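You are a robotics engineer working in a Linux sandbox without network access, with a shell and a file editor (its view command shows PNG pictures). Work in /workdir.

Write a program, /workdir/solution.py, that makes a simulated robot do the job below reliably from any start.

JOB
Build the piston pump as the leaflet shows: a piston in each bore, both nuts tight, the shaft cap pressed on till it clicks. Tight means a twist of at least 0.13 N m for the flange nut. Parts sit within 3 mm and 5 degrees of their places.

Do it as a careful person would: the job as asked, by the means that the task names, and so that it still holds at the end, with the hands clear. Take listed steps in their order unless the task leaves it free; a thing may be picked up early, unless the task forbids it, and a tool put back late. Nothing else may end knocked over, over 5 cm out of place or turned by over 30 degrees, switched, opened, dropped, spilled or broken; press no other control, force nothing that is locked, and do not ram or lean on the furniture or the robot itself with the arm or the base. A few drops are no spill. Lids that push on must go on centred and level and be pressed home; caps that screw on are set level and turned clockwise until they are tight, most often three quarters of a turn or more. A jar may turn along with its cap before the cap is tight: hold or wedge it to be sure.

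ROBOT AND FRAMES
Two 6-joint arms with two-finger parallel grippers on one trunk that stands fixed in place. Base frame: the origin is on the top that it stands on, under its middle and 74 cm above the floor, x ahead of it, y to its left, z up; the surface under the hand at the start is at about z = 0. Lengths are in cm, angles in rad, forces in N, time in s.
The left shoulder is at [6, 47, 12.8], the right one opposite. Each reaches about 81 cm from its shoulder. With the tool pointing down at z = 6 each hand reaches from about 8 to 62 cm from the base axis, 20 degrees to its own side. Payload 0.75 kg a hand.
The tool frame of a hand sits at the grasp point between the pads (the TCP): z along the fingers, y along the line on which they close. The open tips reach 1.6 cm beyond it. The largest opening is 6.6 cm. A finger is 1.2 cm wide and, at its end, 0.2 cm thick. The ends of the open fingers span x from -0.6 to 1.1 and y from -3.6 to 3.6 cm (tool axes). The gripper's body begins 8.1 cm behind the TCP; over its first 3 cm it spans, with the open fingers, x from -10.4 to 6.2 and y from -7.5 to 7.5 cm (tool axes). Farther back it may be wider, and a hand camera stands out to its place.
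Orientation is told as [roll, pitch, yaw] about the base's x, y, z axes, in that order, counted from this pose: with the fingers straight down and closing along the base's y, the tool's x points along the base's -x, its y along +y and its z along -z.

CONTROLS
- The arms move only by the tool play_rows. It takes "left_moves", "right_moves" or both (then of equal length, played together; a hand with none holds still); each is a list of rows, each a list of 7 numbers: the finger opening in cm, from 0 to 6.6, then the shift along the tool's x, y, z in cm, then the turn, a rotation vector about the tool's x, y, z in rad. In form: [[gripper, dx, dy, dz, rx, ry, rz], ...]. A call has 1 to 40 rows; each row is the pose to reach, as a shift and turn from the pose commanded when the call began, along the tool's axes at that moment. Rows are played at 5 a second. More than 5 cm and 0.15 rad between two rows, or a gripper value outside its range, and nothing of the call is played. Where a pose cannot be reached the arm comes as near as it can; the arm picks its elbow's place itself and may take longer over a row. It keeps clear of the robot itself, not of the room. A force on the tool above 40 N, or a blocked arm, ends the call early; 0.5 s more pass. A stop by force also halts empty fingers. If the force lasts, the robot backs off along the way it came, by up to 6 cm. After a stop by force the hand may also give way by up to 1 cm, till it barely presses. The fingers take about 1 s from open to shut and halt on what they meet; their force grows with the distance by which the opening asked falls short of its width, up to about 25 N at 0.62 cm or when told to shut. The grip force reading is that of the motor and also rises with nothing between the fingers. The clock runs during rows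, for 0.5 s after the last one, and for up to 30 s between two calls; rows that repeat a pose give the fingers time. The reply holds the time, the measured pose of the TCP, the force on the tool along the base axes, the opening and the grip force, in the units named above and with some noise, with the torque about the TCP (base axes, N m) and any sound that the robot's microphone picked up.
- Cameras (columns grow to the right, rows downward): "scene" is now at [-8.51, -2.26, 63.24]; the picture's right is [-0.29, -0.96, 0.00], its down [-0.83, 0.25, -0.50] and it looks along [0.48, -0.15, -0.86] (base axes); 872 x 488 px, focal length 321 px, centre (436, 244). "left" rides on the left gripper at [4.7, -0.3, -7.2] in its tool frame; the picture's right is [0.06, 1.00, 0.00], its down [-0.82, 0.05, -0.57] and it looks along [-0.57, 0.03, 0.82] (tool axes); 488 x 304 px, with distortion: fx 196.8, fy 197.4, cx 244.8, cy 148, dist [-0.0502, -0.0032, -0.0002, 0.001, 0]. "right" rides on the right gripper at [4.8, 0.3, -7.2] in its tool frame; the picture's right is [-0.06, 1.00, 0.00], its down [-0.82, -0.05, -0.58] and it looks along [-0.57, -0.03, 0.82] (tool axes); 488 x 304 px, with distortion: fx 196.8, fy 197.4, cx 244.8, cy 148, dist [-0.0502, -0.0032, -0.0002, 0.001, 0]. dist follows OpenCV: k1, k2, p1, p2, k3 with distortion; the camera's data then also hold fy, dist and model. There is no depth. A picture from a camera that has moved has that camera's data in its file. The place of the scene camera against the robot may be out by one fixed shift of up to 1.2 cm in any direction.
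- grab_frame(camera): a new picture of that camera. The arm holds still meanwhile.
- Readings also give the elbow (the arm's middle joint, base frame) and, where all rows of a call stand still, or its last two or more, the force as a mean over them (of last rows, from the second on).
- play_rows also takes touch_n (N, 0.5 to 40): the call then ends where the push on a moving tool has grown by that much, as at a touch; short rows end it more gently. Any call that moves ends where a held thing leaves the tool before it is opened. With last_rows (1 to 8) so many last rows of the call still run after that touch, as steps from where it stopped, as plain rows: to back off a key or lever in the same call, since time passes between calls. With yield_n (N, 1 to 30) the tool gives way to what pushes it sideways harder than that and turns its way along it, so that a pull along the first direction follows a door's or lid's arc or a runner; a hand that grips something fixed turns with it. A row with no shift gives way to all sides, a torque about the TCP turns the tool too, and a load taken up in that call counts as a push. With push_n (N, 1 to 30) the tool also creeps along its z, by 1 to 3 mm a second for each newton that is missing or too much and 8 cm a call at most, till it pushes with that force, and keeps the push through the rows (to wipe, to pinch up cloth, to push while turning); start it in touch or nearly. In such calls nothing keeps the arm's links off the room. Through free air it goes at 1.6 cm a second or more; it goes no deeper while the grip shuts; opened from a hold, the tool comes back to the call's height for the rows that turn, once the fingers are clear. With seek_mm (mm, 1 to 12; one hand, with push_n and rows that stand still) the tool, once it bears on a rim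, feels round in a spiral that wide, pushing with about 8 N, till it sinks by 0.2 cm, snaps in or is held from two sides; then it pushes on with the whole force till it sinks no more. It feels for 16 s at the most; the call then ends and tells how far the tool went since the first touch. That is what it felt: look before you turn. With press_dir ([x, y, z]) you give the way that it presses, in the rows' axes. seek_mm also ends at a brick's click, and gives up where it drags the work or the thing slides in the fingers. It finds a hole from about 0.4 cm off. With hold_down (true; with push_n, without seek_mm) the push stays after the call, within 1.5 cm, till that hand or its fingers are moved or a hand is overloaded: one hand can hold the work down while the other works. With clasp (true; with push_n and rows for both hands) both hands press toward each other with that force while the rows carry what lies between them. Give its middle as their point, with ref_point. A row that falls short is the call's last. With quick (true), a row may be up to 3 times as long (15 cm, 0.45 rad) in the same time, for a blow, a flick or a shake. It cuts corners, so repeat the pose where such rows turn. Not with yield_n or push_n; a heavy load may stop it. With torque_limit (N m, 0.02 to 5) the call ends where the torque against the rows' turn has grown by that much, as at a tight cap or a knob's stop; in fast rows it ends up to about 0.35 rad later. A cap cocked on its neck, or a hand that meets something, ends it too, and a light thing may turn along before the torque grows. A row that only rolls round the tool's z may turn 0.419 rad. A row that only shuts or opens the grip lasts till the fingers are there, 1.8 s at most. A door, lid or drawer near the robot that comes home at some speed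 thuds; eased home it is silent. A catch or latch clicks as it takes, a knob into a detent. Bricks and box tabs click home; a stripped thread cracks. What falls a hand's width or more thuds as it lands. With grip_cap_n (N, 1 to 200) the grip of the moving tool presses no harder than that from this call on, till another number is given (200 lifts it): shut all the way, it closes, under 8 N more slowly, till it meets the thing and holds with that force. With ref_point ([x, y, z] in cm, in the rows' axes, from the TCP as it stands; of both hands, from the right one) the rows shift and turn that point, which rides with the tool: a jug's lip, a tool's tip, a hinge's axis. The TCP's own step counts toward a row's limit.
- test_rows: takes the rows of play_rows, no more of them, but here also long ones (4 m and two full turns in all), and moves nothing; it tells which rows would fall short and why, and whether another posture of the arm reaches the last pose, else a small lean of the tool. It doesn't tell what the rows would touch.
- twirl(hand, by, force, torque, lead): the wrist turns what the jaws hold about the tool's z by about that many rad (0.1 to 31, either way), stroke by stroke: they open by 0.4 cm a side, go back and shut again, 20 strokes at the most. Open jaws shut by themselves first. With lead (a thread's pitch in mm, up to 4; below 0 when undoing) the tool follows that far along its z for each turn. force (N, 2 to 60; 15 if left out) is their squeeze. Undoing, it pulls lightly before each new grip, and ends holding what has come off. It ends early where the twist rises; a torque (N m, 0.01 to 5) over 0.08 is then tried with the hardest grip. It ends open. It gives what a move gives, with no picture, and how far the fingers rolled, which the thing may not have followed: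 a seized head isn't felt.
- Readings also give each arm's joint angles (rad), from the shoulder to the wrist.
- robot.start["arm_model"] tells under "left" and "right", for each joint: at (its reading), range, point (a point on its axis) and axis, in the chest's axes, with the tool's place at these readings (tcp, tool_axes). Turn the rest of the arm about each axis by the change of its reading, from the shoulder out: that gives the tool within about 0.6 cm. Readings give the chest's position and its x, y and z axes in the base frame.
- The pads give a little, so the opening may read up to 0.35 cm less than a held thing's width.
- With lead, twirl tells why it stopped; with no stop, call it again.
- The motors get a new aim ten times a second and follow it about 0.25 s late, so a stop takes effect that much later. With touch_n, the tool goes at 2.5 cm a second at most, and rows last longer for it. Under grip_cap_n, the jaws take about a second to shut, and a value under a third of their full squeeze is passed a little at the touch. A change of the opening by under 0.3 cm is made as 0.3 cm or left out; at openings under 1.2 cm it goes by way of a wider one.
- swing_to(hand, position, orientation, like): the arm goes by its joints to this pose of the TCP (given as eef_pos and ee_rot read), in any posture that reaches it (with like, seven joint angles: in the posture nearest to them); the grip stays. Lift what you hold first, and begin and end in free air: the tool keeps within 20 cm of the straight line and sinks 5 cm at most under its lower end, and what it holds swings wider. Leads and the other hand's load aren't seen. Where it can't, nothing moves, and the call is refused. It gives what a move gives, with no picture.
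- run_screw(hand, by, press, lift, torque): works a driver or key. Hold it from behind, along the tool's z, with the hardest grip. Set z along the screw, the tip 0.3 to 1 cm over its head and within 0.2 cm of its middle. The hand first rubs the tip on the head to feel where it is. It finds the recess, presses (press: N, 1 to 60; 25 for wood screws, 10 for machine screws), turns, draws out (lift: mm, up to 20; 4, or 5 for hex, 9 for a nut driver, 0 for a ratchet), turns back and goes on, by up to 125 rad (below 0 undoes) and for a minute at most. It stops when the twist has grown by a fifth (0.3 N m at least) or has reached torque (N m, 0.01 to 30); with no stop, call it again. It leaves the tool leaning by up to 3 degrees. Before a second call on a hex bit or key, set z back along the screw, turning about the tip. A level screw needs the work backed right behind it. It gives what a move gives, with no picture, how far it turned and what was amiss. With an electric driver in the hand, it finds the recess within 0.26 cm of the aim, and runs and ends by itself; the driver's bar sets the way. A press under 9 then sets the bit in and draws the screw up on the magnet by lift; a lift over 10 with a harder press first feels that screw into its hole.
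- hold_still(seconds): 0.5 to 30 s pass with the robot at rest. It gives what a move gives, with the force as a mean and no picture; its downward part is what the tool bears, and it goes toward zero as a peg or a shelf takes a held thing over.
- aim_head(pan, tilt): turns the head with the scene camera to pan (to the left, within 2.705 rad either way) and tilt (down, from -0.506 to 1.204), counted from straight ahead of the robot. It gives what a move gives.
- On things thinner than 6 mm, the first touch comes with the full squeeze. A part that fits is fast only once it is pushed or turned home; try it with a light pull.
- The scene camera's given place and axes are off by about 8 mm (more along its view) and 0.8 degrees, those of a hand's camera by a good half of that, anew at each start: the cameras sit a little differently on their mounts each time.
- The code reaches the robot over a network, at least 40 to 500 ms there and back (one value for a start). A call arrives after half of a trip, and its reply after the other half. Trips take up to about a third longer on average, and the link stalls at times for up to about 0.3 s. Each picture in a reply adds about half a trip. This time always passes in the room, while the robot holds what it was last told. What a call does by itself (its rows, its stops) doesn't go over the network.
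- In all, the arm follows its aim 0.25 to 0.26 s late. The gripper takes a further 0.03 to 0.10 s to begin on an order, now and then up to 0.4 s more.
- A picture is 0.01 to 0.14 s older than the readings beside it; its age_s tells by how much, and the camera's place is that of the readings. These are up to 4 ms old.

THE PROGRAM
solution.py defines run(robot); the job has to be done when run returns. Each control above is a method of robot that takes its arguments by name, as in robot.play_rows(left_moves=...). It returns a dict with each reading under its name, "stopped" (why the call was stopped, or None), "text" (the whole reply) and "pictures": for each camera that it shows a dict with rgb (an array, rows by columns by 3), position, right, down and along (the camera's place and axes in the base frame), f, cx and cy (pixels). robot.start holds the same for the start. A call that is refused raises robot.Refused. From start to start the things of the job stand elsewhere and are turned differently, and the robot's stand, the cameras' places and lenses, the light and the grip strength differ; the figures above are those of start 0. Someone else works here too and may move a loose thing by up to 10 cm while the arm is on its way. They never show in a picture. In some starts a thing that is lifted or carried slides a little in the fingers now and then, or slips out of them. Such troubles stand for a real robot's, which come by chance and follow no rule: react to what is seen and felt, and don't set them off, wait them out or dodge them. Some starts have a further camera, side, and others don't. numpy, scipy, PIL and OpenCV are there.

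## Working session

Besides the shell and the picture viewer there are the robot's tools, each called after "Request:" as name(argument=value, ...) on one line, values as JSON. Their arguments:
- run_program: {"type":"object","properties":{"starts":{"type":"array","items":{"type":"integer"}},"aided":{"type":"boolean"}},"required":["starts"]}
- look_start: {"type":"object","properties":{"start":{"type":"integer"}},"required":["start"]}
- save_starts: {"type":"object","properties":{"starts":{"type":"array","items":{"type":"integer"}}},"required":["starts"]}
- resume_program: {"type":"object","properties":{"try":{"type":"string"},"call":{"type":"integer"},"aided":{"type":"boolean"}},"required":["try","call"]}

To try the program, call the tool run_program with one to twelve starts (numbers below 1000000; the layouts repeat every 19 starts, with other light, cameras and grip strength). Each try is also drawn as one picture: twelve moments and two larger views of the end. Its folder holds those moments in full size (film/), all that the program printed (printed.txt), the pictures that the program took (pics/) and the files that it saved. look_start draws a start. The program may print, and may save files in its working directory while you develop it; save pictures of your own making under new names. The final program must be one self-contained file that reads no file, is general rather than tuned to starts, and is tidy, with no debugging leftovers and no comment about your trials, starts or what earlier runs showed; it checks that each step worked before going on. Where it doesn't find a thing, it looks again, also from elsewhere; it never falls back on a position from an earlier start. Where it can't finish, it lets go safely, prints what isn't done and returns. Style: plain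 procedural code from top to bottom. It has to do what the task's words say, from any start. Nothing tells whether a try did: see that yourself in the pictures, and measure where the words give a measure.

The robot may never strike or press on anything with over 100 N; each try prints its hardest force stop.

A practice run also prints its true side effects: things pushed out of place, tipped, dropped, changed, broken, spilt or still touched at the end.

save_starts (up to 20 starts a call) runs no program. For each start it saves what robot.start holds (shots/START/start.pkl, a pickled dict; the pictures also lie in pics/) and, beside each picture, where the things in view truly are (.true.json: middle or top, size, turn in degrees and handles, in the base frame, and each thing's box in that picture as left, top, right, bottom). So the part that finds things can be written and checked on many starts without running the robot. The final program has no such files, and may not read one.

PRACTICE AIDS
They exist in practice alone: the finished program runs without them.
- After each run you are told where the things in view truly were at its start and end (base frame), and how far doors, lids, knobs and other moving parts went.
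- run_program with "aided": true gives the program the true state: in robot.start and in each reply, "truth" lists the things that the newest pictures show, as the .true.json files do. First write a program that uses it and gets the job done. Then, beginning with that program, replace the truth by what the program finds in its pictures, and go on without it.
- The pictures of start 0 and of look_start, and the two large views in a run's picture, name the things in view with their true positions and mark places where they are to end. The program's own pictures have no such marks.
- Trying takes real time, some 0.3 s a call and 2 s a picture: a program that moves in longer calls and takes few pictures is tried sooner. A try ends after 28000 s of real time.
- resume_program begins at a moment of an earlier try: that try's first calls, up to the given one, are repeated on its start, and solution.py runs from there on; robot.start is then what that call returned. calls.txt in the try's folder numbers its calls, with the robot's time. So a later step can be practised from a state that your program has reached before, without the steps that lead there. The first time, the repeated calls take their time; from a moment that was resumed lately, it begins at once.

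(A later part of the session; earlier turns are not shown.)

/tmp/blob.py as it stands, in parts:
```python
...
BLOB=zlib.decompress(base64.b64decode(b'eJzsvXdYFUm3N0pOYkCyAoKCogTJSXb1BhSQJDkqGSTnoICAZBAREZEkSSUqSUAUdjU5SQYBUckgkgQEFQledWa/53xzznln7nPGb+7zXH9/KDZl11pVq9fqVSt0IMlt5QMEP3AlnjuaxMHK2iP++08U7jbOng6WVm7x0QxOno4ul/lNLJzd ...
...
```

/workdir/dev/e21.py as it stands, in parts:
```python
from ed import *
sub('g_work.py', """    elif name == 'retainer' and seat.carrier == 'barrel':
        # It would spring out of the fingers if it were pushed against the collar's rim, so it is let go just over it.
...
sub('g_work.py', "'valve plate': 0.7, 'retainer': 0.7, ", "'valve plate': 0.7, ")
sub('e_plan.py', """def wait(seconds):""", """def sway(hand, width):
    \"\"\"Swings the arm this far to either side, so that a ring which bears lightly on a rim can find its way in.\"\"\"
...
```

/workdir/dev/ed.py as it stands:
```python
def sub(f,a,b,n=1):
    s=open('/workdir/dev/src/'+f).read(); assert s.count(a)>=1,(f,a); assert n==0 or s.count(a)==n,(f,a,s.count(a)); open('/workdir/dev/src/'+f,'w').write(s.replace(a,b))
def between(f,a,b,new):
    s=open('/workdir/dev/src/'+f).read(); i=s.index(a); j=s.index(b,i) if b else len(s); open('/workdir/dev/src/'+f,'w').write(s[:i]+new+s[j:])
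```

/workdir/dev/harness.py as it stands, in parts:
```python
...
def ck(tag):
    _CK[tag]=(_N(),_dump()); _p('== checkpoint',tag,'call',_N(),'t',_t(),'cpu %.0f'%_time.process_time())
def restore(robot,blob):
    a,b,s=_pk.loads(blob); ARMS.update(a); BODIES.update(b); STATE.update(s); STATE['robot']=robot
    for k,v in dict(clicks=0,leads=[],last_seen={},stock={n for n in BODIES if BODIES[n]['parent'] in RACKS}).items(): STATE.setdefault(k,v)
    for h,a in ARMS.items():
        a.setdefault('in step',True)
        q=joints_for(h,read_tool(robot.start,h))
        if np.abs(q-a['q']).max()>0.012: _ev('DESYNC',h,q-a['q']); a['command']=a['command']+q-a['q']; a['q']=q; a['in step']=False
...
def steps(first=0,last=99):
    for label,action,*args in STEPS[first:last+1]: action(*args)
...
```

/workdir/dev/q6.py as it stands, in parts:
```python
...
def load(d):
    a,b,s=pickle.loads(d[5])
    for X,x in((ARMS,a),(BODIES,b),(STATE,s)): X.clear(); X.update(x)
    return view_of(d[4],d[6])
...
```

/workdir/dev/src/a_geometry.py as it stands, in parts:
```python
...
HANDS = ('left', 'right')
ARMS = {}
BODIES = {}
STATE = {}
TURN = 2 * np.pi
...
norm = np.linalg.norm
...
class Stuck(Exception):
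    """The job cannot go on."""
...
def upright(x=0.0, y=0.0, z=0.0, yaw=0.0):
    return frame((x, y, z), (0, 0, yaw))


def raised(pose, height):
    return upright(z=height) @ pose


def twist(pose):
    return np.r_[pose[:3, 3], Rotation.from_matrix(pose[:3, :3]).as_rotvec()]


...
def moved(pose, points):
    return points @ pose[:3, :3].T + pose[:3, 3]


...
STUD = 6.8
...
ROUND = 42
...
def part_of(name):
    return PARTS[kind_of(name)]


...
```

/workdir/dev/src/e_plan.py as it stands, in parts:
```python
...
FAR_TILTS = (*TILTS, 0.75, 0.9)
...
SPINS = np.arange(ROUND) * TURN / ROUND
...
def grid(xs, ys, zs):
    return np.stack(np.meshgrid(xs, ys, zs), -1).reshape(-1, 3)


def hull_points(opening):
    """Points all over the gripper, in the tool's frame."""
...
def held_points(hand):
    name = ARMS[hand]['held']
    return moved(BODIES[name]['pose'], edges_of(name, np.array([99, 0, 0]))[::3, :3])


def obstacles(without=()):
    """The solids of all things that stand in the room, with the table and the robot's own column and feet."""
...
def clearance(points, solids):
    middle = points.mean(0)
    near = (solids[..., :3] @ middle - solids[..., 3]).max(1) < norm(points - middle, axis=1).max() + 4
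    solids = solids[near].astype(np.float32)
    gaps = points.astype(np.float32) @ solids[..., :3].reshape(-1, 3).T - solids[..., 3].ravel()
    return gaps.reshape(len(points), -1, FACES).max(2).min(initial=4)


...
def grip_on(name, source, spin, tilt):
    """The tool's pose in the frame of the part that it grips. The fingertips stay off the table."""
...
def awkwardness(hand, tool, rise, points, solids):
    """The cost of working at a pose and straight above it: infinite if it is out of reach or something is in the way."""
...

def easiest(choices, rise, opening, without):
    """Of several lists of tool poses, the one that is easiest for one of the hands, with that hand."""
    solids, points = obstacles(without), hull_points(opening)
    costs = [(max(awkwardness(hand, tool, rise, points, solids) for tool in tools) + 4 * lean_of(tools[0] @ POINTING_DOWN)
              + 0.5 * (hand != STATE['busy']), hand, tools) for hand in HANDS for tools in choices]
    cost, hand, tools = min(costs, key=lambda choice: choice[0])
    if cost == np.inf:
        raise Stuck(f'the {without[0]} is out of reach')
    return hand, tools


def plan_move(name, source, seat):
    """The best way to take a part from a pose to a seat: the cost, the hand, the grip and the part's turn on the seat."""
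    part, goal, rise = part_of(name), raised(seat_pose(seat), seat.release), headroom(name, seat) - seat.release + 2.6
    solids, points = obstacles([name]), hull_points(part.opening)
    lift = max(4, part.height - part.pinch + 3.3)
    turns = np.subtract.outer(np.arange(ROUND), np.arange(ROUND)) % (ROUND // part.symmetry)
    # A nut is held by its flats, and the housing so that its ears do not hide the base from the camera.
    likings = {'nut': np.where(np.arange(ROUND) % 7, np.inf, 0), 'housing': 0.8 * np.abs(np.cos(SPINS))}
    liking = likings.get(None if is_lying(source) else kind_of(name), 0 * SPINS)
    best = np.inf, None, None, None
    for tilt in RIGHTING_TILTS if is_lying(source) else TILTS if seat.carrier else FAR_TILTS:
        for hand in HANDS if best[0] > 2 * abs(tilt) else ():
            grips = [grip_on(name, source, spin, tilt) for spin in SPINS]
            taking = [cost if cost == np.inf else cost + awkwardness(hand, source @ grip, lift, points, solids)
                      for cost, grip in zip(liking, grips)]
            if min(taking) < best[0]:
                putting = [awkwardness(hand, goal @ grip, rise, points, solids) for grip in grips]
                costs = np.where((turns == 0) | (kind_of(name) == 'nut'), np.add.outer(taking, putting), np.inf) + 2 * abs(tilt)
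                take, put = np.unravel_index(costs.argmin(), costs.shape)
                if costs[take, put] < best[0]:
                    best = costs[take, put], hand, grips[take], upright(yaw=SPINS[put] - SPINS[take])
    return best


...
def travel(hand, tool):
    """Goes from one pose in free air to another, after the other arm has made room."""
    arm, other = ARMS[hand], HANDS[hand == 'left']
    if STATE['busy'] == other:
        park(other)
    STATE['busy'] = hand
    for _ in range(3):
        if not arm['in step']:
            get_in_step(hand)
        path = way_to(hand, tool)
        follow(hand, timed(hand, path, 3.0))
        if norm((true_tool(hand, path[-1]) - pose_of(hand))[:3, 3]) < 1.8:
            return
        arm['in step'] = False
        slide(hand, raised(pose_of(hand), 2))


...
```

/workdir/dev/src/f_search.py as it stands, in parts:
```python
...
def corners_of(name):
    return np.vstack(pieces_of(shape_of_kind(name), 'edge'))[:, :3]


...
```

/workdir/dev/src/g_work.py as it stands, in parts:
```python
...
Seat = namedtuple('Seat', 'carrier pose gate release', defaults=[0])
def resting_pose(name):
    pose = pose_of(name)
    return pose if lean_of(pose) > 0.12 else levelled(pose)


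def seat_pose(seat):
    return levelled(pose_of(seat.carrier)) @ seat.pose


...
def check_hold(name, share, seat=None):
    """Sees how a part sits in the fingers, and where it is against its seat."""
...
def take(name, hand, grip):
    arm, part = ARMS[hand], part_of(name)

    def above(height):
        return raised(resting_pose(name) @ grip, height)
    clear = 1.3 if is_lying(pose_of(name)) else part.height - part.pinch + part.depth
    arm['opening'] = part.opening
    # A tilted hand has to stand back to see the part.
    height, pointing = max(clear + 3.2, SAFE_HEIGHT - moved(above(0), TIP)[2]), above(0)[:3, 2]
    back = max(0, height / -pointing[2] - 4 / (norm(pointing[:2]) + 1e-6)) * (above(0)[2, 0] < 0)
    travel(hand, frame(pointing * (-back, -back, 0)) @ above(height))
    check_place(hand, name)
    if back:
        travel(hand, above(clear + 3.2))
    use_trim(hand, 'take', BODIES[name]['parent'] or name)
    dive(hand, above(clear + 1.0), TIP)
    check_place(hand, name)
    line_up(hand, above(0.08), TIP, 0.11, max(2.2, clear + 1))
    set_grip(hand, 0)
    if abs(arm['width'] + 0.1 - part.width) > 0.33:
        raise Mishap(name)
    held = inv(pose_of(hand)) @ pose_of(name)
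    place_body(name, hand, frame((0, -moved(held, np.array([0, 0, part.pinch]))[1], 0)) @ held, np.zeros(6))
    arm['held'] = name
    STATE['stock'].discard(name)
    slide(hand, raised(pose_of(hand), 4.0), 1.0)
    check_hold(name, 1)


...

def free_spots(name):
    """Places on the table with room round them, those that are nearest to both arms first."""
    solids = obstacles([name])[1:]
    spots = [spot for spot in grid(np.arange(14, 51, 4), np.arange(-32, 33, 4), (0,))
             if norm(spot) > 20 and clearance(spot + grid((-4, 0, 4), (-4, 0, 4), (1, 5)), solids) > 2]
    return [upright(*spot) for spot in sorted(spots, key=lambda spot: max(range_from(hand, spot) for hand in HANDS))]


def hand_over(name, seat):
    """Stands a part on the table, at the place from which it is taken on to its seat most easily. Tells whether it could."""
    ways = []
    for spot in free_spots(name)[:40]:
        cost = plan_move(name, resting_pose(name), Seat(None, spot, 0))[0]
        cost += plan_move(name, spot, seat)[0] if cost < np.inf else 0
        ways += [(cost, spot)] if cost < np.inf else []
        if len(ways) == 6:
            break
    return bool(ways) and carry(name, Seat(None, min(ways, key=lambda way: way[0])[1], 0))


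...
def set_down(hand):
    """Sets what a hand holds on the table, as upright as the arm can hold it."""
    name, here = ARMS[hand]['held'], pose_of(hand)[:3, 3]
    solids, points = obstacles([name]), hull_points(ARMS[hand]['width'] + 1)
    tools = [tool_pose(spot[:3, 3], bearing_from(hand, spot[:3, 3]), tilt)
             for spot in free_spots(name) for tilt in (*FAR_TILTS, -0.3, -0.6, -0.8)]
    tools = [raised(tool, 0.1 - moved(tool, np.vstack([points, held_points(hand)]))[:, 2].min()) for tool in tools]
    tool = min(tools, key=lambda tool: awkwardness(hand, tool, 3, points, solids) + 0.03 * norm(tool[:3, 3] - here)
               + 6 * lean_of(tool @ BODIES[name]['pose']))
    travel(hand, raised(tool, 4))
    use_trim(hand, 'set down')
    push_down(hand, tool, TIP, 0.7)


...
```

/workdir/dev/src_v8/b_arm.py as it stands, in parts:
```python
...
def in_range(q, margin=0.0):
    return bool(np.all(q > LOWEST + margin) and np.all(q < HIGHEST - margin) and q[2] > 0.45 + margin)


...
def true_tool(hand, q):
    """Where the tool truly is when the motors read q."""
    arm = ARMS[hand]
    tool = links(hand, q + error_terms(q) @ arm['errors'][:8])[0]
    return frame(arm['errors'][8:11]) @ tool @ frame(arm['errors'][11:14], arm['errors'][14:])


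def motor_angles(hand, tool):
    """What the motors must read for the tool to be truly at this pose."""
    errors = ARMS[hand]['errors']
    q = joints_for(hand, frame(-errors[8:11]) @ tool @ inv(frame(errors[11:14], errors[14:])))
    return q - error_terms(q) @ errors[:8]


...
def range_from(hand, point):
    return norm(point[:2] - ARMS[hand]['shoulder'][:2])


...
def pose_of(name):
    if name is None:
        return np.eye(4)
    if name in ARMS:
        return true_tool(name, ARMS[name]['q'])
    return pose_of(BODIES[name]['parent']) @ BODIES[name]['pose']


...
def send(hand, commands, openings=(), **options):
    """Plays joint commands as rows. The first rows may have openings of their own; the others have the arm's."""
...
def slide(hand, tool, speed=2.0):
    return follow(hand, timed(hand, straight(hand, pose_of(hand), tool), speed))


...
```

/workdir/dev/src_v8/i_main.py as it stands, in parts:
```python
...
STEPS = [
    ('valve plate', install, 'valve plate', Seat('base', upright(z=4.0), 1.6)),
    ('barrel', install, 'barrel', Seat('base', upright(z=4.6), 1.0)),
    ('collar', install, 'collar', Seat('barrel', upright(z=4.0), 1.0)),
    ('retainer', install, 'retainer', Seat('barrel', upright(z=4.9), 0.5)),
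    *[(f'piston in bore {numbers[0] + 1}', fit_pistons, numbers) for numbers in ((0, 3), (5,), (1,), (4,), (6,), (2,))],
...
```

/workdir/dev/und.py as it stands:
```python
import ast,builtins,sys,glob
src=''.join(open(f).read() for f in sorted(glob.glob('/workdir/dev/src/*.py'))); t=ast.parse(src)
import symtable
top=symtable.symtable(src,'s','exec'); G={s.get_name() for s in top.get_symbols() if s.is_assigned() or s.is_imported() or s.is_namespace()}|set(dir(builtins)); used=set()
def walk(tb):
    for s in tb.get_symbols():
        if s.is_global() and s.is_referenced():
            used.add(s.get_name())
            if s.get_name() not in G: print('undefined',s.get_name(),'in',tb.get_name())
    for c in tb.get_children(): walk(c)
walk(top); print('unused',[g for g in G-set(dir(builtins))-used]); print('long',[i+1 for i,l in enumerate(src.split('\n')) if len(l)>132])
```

```bash
cd /workdir/dev; cat > e22.py <<'E'
from ed import *
sub('e_plan.py', """def easiest(choices""", """def strain(name, hand, tool):
    \"\"\"By how many cm a heavy part is too far out for the shoulder to raise it with ease.\"\"\"
    return max(0, range_from(hand, moved(tool, np.array([0, 0, -11]))) - 52) * (name in ('barrel', 'housing'))


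def easiest(choices""")
sub('e_plan.py', """            taking = [cost if cost == np.inf else cost + awkwardness(hand, source @ grip, lift, points, solids)
                      for cost, grip in zip(liking, grips)]""", """            taking = [cost if cost == np.inf else cost + awkwardness(hand, source @ grip, lift, points, solids)
                      + 0.4 * strain(name, hand, source @ grip) for cost, grip in zip(liking, grips)]""")
sub('e_plan.py', """                putting = [awkwardness(hand, goal @ grip, rise, points, solids) for grip in grips]
""", """                putting = [awkwardness(hand, goal @ grip, rise, points, solids) + 0.3 * strain(name, hand, goal @ grip) ** 2
                           if strain(name, hand, goal @ grip) < 3.5 else np.inf for grip in grips]
""")
sub('e_plan.py', """        if norm((true_tool(hand, path[-1]) - pose_of(hand))[:3, 3]) < 1.8:
            return
        arm['in step'] = False
        slide(hand, raised(pose_of(hand), 2))
""", """        short = norm((true_tool(hand, path[-1]) - pose_of(hand))[:3, 3])
        if short < 1.8:
            return
        arm['in step'] = False
        slide(hand, raised(pose_of(hand), 2))
    if short > 5:
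        raise Stuck(f'the {hand} arm is blocked')


def heave(hand):
    \"\"\"Raises a part that is too heavy for the shoulder so far out: the elbow lifts it and the wrist draws it in first.\"\"\"
    arm = ARMS[hand]
    for _ in range(24):
        q = arm['command'].copy()
        q[[1, 2, 4]] = arm['q'][1] - 0.09, max(0.35, 1.75 - 1.6 * arm['q'][1]), min(q[4] + 0.22, 2.08)
        send(hand, np.linspace(arm['command'], q, 5)[1:])
        if arm['q'][1] < 0.55:
            break
    arm['in step'] = False
""")
sub('g_work.py', """    slide(hand, raised(pose_of(hand), 4.0), 1.0)
    check_hold(name, 1)
""", """    if strain(name, hand, pose_of(hand)) > 2.5:
        heave(hand)
    else:
        slide(hand, raised(pose_of(hand), 4.0), 1.0)
    check_hold(name, 1)
""")
E
PYTHONPATH=. python3 e22.py; python3 und.py; cat > r9.py <<'E'
def main(robot):
    restore(robot,BLOB); steps(1,3)
E
python3 res.py 055_start6 s0 r9.py
```

```text
unused ['run', 'fit_pistons']
long [791, 1385, 1512, 1713, 1860]
try 055_start6 call 75
```

Request:
resume_program(try="055_start6", call=75)

```text
start 6: the program ran to its end; ended at 243 s after 64 calls; force stops 0; side effects: none; picture: runs/058_start6/film.png
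truly, at the start (base frame, cm): valve plate middle [29.0, -44.7, 2.7], turned 96.0 degrees; cylinder barrel middle [61.4, 1.3, 2.5], turned 121.0 degrees; guide collar middle [64.0, 13.9, 1.9], turned 104.0 degrees; retainer plate middle [28.1, -36.2, 2.6], turned 96.0 degrees; piston middle [50.8, -43.9, 3.6], turned 57.0 degrees; piston middle [53.0, -40.6, 3.6], turned 57.0 degrees; piston middle [55.1, -37.2, 3.6], turned 57.0 degrees; piston middle [57.3, -33.8, 3.6], turned 57.0 degrees; piston middle [48.5, -40.1, 3.6], turned 57.0 degrees; piston middle [50.7, -36.7, 3.6], turned 57.0 degrees; piston middle [52.8, -33.4, 3.6], turned 57.0 degrees; drive shaft middle [61.4, 24.6, 6.6], turned 104.0 degrees; thrust plate middle [27.2, -27.8, 2.7], turned 96.0 degrees; shaft bearing middle [62.9, 19.3, 1.8], turned 104.0 degrees; pump housing middle [40.6, 12.7, 4.9], turned 72.0 degrees; flange nut middle [68.7, 15.1, 1.9], turned 104.0 degrees
truly, at the end (base frame, cm): valve plate middle [46.5, -10.0, 4.3], turned 90.0 degrees; cylinder barrel middle [46.5, -10.0, 7.1], turned -167.0 degrees; guide collar middle [64.0, 13.9, 1.9], turned 104.0 degrees; retainer plate middle [28.0, -36.2, 2.6], turned 96.0 degrees; piston middle [53.0, -40.6, 3.6], turned 57.0 degrees; piston middle [55.1, -37.2, 3.6], turned 57.0 degrees; piston middle [57.3, -33.8, 3.6], turned 57.0 degrees; piston middle [52.8, -33.4, 3.6], turned 57.0 degrees; drive shaft middle [61.4, 24.6, 6.6], turned 104.0 degrees; thrust plate middle [27.1, -27.8, 2.7], turned 96.0 degrees; shaft bearing middle [62.9, 19.3, 1.8], turned 104.0 degrees; pump housing middle [40.6, 12.7, 4.9], turned 72.0 degrees; flange nut middle [68.7, 15.1, 1.9], turned 104.0 degrees; flange nut middle [67.5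, 19.9, 1.9], turned 104.0 degrees; shaft cap middle [66.5, 24.8, 2.2], turned 104.0 degrees; leaflet middle [19.3, -0.7, 13.3], turned 90.0 degrees
139 FAIL collar Stuck('the collar is out of reach') [('install', 1875)]
139 EXC collar Stuck('the collar is out of reach') [('steps', 2139), ('install', 1875)]
```

```bash
cd /workdir/dev; cat >> lib.py <<'E'
def ckload(run,tag):
    a,b,s=pickle.loads(pickle.load(open('/workdir/runs/%s/ck.pkl'%run,'rb'))[tag][1])
    for D,d in((ARMS,a),(BODIES,b),(STATE,s)): D.clear(); D.update(d)
E
cat > k4.py <<'E'
from lib import *
ckload('058_start6','fail')
for name in ('collar','shaft','bearing','nut 1','nut 2','cap','housing'):
  part=part_of(name); solids,points=obstacles([name]),hull_points(part.opening); lift=max(4,part.height-part.pinch+3.3); src=resting_pose(name)
  for hand in ('left',):
    out=[]
    for tilt in (*FAR_TILTS,1.05):
        n=[0,0,0,0]; best=np.inf; bg=-9
        for spin in SPINS:
            tool=src@grip_on(name,src,spin,tilt)
            if not in_range(motor_angles(hand,tool),0.06): continue
            n[0]+=1
            if not in_range(motor_angles(hand,raised(tool,lift)),0.06): continue
            n[1]+=1
            bg=max(bg,clearance(moved(tool,points),solids))
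            c=awkwardness(hand,tool,lift,points,solids); n[2]+=c<np.inf; best=min(best,c)
        out.append('%.2f:%d/%d/%d g%.2f c%.1f'%(tilt,*n[:3],bg,best))
    print(name,range_from(hand,src[:3,3]).round(),' '.join(out[3:]))
t=time.time(); sp=free_spots('collar'); print(len(sp),[s[:2,3].tolist() for s in sp[:40]])
E
python3 k4.py
```

```text
collar 67.0 0.45:6/4/3 g0.06 c3.6 0.60:10/10/7 g0.02 c2.5 0.75:12/12/6 g-0.00 c2.5 0.90:10/10/5 g-0.01 c2.7 1.05:10/10/4 g-0.01 c4.7
shaft 60.0 0.45:17/14/14 g3.39 c0.0 0.60:18/16/16 g3.41 c0.0 0.75:18/16/16 g3.45 c0.0 0.90:16/15/15 g3.52 c0.5 1.05:16/16/16 g3.61 c0.8
bearing 63.0 0.45:13/12/1 g-0.05 c6.4 0.60:15/14/3 g0.03 c3.9 0.75:15/15/5 g0.01 c3.5 0.90:12/12/4 g0.01 c3.4 1.05:14/14/5 g0.01 c4.6
nut 1 70.0 0.45:0/0/0 g-9.00 cinf 0.60:3/0/0 g-9.00 cinf 0.75:8/7/3 g0.19 c3.7 0.90:9/9/4 g0.19 c3.3 1.05:8/8/3 g0.21 c4.6
nut 2 67.0 0.45:4/0/0 g-9.00 cinf 0.60:10/9/0 g-0.16 cinf 0.75:12/12/0 g-0.20 cinf 0.90:10/10/1 g0.19 c4.3 1.05:10/10/2 g0.19 c4.3
cap 64.0 0.45:11/10/0 g-0.15 cinf 0.60:14/12/0 g-0.11 cinf 0.75:14/14/1 g0.08 c6.1 0.90:12/12/1 g0.14 c4.8 1.05:12/12/2 g0.24 c4.5
housing 48.0 0.45:38/34/34 g4.00 c0.0 0.60:32/30/30 g4.00 c0.0 0.75:30/28/28 g4.00 c0.1 0.90:26/24/24 g4.00 c0.9 1.05:25/24/24 g4.00 c0.9
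23 [[14.0, -28.0], [14.0, 28.0], [18.0, 28.0], [22.0, 28.0], [26.0, 28.0], [30.0, 28.0], [18.0, 32.0], [34.0, 28.0], [22.0, 32.0], [26.0, 32.0], [38.0, -28.0], [38.0, 28.0], [30.0, 32.0], [42.0, -28.0], [42.0, 28.0], [34.0, 32.0], [46.0, 28.0], [38.0, -32.0], [38.0, 32.0], [42.0, 32.0], [50.0, 28.0], [46.0, 32.0], [50.0, 32.0]]
```

```bash
cd /workdir/dev; cat > e23.py <<'E'
from ed import *
sub('g_work.py', """    solids = obstacles([name])[1:]
    spots = [spot for spot in grid(np.arange(14, 51, 4), np.arange(-32, 33, 4), (0,))
             if norm(spot) > 20 and clearance(spot + grid((-4, 0, 4), (-4, 0, 4), (1, 5)), solids) > 2]
""", """    solids, room = obstacles([name])[1:], np.linspace(-1, 1, 5) * np.abs(corners_of(name)[:, :2]).max()
    spots = [spot for spot in grid(np.arange(14, 57, 3), np.arange(-33, 34, 3), (0,))
             if norm(spot) > 20 and clearance(spot + grid(room, room, (1, 5)), solids) > 3]
""")
sub('g_work.py', "free_spots(name)[:40]", "free_spots(name)[:60]")
E
PYTHONPATH=. python3 e23.py; cat > k4.py <<'E'
from lib import *
ckload('058_start6','fail')
seats={'collar':STEPS[2][3],'nut 1':Seat('base', upright(STUD, 0, 5.2), 1.8, 0.9),'nut 2':Seat('base', upright(-STUD, 0, 5.2), 1.8, 0.9),'shaft':STEPS[10][2]['shaft'],'bearing':STEPS[12][2]['bearing'],'cap':STEPS[15][2]['cap'],'housing':STEPS[13][3]}
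def carry(name,seat): print('   spot',seat.pose[:2,3],plan_move(name,resting_pose(name),seat)[:2],plan_move(name,seat.pose,seats[name])[:2]); return True
for name,seat in seats.items():
    t=time.time(); c=plan_move(name,resting_pose(name),seat); print(name,c[:2],c[2] is not None and np.arccos(-c[2][2,2]),len(free_spots(name)))
    if c[0]>5: print(hand_over(name,seat),time.time()-t)
E
python3 k4.py
```

```text
collar (inf, None) False 88Traceback (most recent call last):
  File "/workdir/dev/k4.py", line 7, in <module>
    if c[0]>5: print(hand_over(name,seat),time.time()-t)
                     ~~~~~~~~~^^^^^^^^^^^
  File "src", line 1816, in hand_over
  File "src", line 1794, in carry
  File "src", line 1645, in take
  File "src", line 1166, in travel
  File "src", line 1195, in park
  File "src", line 1172, in travel
  File "src", line 493, in follow
  File "src", line 471, in send
KeyError: 'robot'
```

```bash
cd /workdir/dev; sed -i 's/^for name,seat in seats.items():/import lib; lib.carry=carry\nfor name,seat in seats.items():/' k4.py; python3 k4.py
```

```text
collar (inf, None) False 88
   spot [35. -9.] (np.float64(5.852548485898457), 'left') (np.float64(2.945544050056411), 'right')
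True 8.1534264087677
nut 1 (inf, None) False 92
False 2.17912220954895
nut 2 (inf, None) False 92
False 2.4623947143554688
shaft (inf, None) False 97
   spot [35. -6.] (np.float64(0.9159187753614493), 'left') (np.float64(0.6600638651834644), 'right')
True 3.8437793254852295
bearing (inf, None) False 85
   spot [35. -9.] (np.float64(7.152844682138716), 'left') (np.float64(2.173265177411623), 'right')
True 6.721852779388428
cap (inf, None) False 92
   spot [35. -9.] (np.float64(7.685001468238975), 'left') (np.float64(0.7853366082303459), 'right')
True 4.584789514541626
housing (inf, None) False 22
False 8.944609880447388
```

```bash
cd /workdir/dev; cat > k5.py <<'E'
from lib import *
ckload('058_start6','fail')
def why(name,src,hand,rise,tilts=FAR_TILTS,at=None):
    part=part_of(name); solids,points=obstacles([name]),hull_points(part.opening); out=[]
    for tilt in tilts:
        n=[0,0,0,0]; best=np.inf; bg=-9
        for spin in SPINS:
            tool=(src if at is None else at)@grip_on(name,src,spin,tilt)
            if not in_range(motor_angles(hand,tool),0.06): continue
            n[0]+=1
            if not in_range(motor_angles(hand,raised(tool,rise)),0.06): continue
            n[1]+=1
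            if abs(tool[2,1])>0.1: continue
            bg=max(bg,clearance(moved(tool,points),solids))
            c=awkwardness(hand,tool,rise,points,solids); n[2]+=c<np.inf; best=min(best,c)
        out.append('%.2f:%d/%d/%d g%.2f c%.1f'%(tilt,*n[:3],bg,best))
    print(name,hand,(src if at is None else at)[:3,3].round(),' '.join(out))
if __name__=='__main__':
  h=resting_pose('housing'); seat=seat_pose(STEPS[13][3])
  for hand in HANDS:
    why('housing',h,hand,4.1); why('housing',h,hand,15,at=seat)
  n=resting_pose('nut 1')
  for sp in ((35,-9),(35,-6),(35,3),(32,21)):
    why('nut 1',n,'left',4,FAR_TILTS[4:],upright(*sp)); why('nut 1',upright(*sp),'right',4)
  for side in (1,-1): why('nut 1',upright(35,-9),'right',3.5,at=seat_pose(Seat('base', upright(side*STUD, 0, 6.1), 1.8, 0.9)))
  print(twist(pose_of('leaflet')))
E
python3 k5.py
```

```text
housing left [40. 13.  0.] 0.00:38/38/38 g4.00 c0.0 0.15:38/38/38 g4.00 c0.0 0.30:38/38/38 g4.00 c0.0 0.45:38/34/34 g4.00 c0.0 0.60:32/30/30 g4.00 c0.0 0.75:30/28/28 g4.00 c0.1 0.90:26/24/24 g4.00 c0.9
housing left [ 46. -10.   4.] 0.00:0/0/0 g-9.00 cinf 0.15:0/0/0 g-9.00 cinf 0.30:0/0/0 g-9.00 cinf 0.45:0/0/0 g-9.00 cinf 0.60:0/0/0 g-9.00 cinf 0.75:5/0/0 g-9.00 cinf 0.90:9/0/0 g-9.00 cinf
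housing right [40. 13.  0.] 0.00:0/0/0 g-9.00 cinf 0.15:0/0/0 g-9.00 cinf 0.30:0/0/0 g-9.00 cinf 0.45:0/0/0 g-9.00 cinf 0.60:4/0/0 g-9.00 cinf 0.75:8/7/6 g4.00 c0.5 0.90:11/10/7 g4.00 c0.0
housing right [ 46. -10.   4.] 0.00:38/0/0 g-9.00 cinf 0.15:28/0/0 g-9.00 cinf 0.30:24/0/0 g-9.00 cinf 0.45:24/12/12 g2.48 c0.4 0.60:22/14/14 g2.47 c0.0 0.75:22/16/16 g2.49 c0.0 0.90:20/16/16 g2.52 c0.4
nut 1 left [35. -9.  0.] 0.60:15/15/8 g0.20 c1.4 0.75:15/15/6 g0.19 c1.7 0.90:13/13/5 g0.19 c2.6
nut 1 right [35. -9.  0.] 0.00:38/38/38 g0.40 c0.4 0.15:38/38/38 g0.33 c0.7 0.30:38/38/36 g0.27 c0.9 0.45:38/38/30 g0.23 c1.2 0.60:36/35/14 g0.20 c1.7 0.75:28/28/5 g0.19 c2.1 0.90:27/27/4 g0.19 c3.1
nut 1 left [35. -6.  0.] 0.60:18/18/10 g0.20 c1.4 0.75:18/18/8 g0.19 c1.8 0.90:16/16/6 g0.19 c2.7
nut 1 right [35. -6.  0.] 0.00:39/39/39 g0.40 c0.4 0.15:38/38/38 g0.33 c0.7 0.30:37/37/37 g0.27 c0.9 0.45:38/38/29 g0.23 c1.2 0.60:31/30/7 g0.20 c1.6 0.75:26/26/4 g0.19 c2.9 0.90:26/24/3 g0.19 c3.1
nut 1 left [35.  3.  0.] 0.60:27/27/0 g0.01 cinf 0.75:22/22/0 g-1.14 cinf 0.90:23/22/0 g-1.78 cinf
nut 1 right [35.  3.  0.] 0.00:38/38/38 g0.40 c1.8 0.15:27/23/20 g0.33 c0.9 0.30:24/22/18 g0.27 c0.9 0.45:22/22/17 g0.23 c1.1 0.60:22/20/11 g0.20 c1.4 0.75:18/18/9 g0.19 c1.8 0.90:18/17/5 g0.19 c3.2
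nut 1 left [32. 21.  0.] 0.60:33/33/12 g0.20 c2.0 0.75:35/34/13 g0.19 c2.3 0.90:33/33/12 g0.19 c3.0
nut 1 right [32. 21.  0.] 0.00:0/0/0 g-9.00 cinf 0.15:0/0/0 g-9.00 cinf 0.30:0/0/0 g-9.00 cinf 0.45:0/0/0 g-9.00 cinf 0.60:0/0/0 g-9.00 cinf 0.75:2/2/0 g-2.45 cinf 0.90:6/6/0 g-2.31 cinf
nut 1 right [46. -3.  6.] 0.00:0/0/0 g-9.00 cinf 0.15:12/4/4 g0.91 c1.4 0.30:17/14/14 g0.92 c0.2 0.45:18/16/16 g0.93 c0.6 0.60:18/18/18 g0.92 c0.6 0.75:19/18/15 g0.91 c0.6 0.90:17/16/9 g0.91 c0.7
nut 1 right [ 46. -17.   6.] 0.00:38/38/38 g0.91 c0.0 0.15:38/38/38 g0.91 c0.0 0.30:38/38/38 g0.92 c0.0 0.45:36/33/33 g0.93 c0.0 0.60:31/30/30 g0.92 c0.0 0.75:26/26/24 g0.91 c0.4 0.90:25/24/18 g0.91 c0.9
[28.738 -0.485 -0.027  0.001 -0.001  1.577]
```

Request:
look_start(start=6)

```text
t: 0.0
left_eef_pos: [39.71, 46.94, 29.42]
left_ee_rot: [0.002, 0.011, 0.0]
left_force: [0.1, 0.1, 0.0]
left_wrist_torque: [0.0, -0.02, 0.0]
left_width: 6.61
left_grasp_force: 0.0
left_joint angles: [0.003, -0.045, 0.0, 1.401, -0.002, 1.796, 0.002]
left_elbow: [10.6, 47.01, 43.0]
right_eef_pos: [29.86, -38.69, 29.86]
right_ee_rot: [-0.005, 0.007, 0.0]
right_force: [0.1, 0.1, 0.4]
right_wrist_torque: [0.01, 0.0, 0.0]
right_width: 6.61
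right_grasp_force: 0.0
right_joint angles: [0.337, -0.321, 0.0, 1.667, -0.002, 1.803, 0.335]
right_elbow: [2.39, -48.3, 43.1]
chest position: [0.01, -0.01, 12.8]
chest axes: [[1.0, 0.0, 0.0], [0.0, 1.0, 0.0], [0.0, 0.0, 1.0]]
pictures: runs/059_start6/pics/000_scene.png, runs/059_start6/pics/000_right.png, runs/059_start6/pics/000_left.png, runs/059_start6/pics/000_side.png
```

View /workdir/runs/058_start6/film.png

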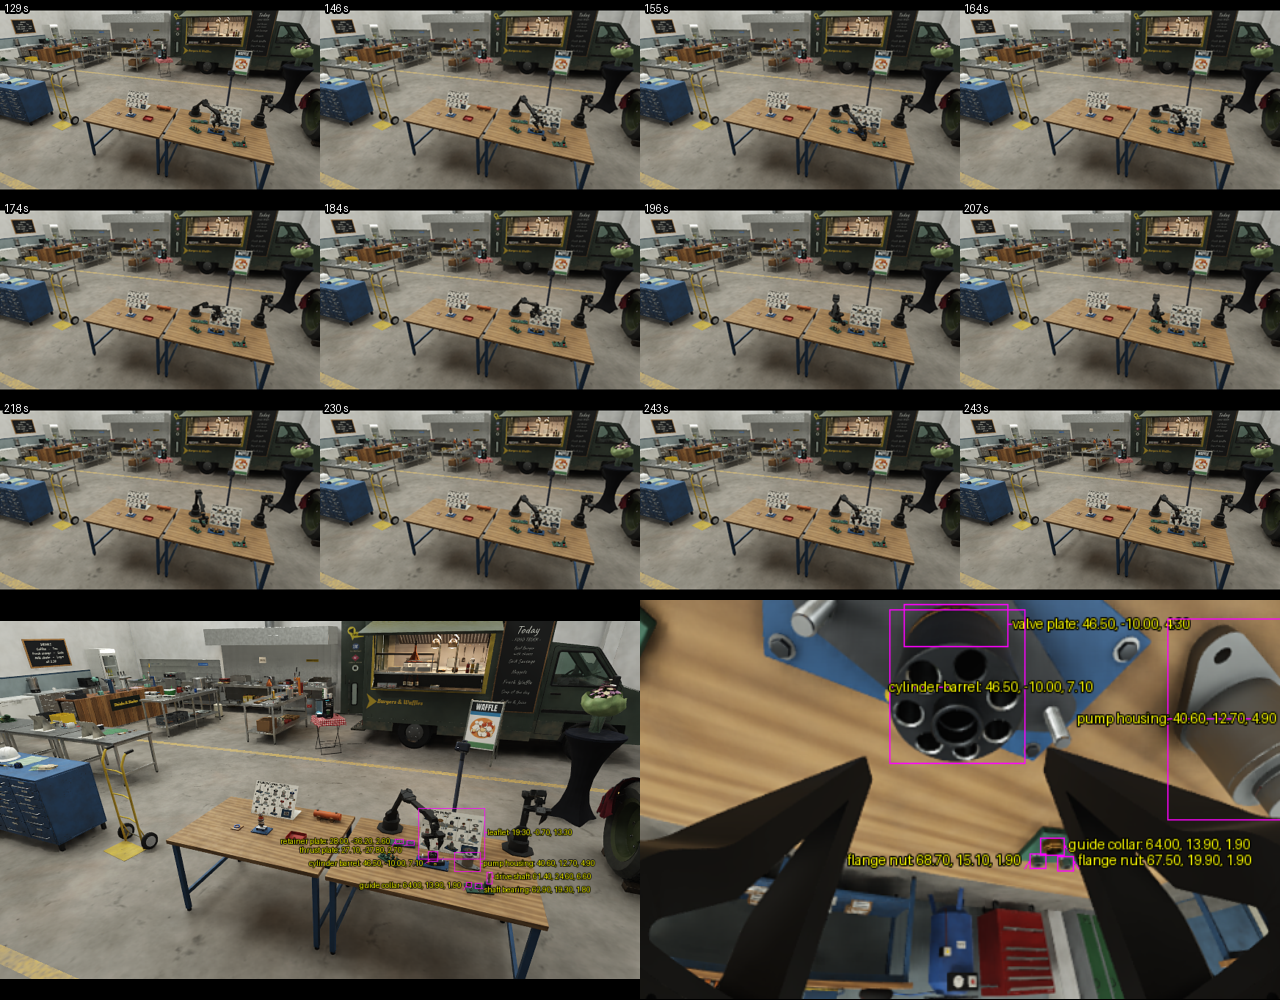

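```bash
cd /workdir/dev; cat > e24.py <<'E'
from ed import *
between('g_work.py', "def free_spots(name):", "def hand_over(", '''def free_spots(name):
    """Poses on the table with room round them. Those that are roomy and near to both arms come first."""
    solids, corners, spots = obstacles([name])[1:], corners_of(name)[::3], []
    for position in grid(np.arange(14, 57, 3), np.arange(-42, 43, 3), (0,)):
        for yaw in (0, TURN / 4) if part_of(name).symmetry == 2 else (0,):
            spot = upright(*position, yaw)
            room = clearance(moved(spot, corners), solids)
            if norm(position) > 20 and room > 1.5:
                spots.append((max(range_from(hand, position) for hand in HANDS) - 4 * room, spot))
    return [spot for _, spot in sorted(spots, key=lambda spot: spot[0])]


''')
sub('g_work.py', "free_spots(name)[:60]", "free_spots(name)")
sub('e_plan.py', "np.where(np.arange(ROUND) % 7, np.inf, 0)", "np.where(np.arange(ROUND) % 7, 2.5, 0)")
sub('e_plan.py', "# A nut is held by its flats,", "# A nut is best held by its flats,")
sub('e_plan.py', """            taking = [cost if cost == np.inf else cost + awkwardness(hand, source @ grip, lift, points, solids)
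                      + 0.4 * strain(name, hand, source @ grip) for cost, grip in zip(liking, grips)]""",
"""            taking = liking + [awkwardness(hand, source @ grip, lift, points, solids) + 0.4 * strain(name, hand, source @ grip)
                               for grip in grips]""")
sub('g_work.py', """             for spot in free_spots(name) for tilt in""", """             for spot in free_spots(name)[::2] for tilt in""")
E
PYTHONPATH=. python3 e24.py; python3 k4.py
```

```text
collar (inf, None) False 201
   spot [35. -9.] (np.float64(5.852548485898457), 'left') (np.float64(2.945544050056411), 'right')
True 8.242559432983398
nut 1 (inf, None) False 211
   spot [35. -9.] (np.float64(9.437810522343579), 'left') (np.float64(1.8861232016511926), 'right')
True 6.354811668395996
nut 2 (inf, None) False 211
   spot [ 35. -12.] (np.float64(11.073668566692797), 'left') (np.float64(0.46492351684701366), 'right')
True 4.431100845336914
shaft (inf, None) False 222
   spot [32.  0.] (np.float64(0.9163221927837417), 'left') (np.float64(0.6581783596083585), 'right')
True 3.7742788791656494
bearing (inf, None) False 173
   spot [35. -9.] (np.float64(7.152844682138716), 'left') (np.float64(2.173265177411623), 'right')
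True 6.239286422729492
cap (inf, None) False 211
   spot [35. -9.] (np.float64(7.685001468238975), 'left') (np.float64(0.7853366082303459), 'right')
True 4.928106307983398
housing (inf, None) False 205
   spot [35.  6.] (np.float64(0.19927503016483322), 'left') (np.float64(2.8279442369945964), 'right')
True 8.52278757095337
```

```bash
cd /workdir/dev; cat > e25.py <<'E'
from ed import *
sub('g_work.py', """    solids, points = obstacles([name]), hull_points(ARMS[hand]['width'] + 1)
""", """    solids, points = obstacles([name]), np.vstack([hull_points(ARMS[hand]['width'] + 1), held_points(hand)])
""")
sub('g_work.py', "0.1 - moved(tool, np.vstack([points, held_points(hand)]))[:, 2].min()", "0.1 - moved(tool, points)[:, 2].min()")
E
PYTHONPATH=. python3 e25.py; python3 und.py; ./mk.sh pw.py
```

```text
unused ['fit_pistons', 'run']
long [791, 1385, 1512, 1713, 1864]
```

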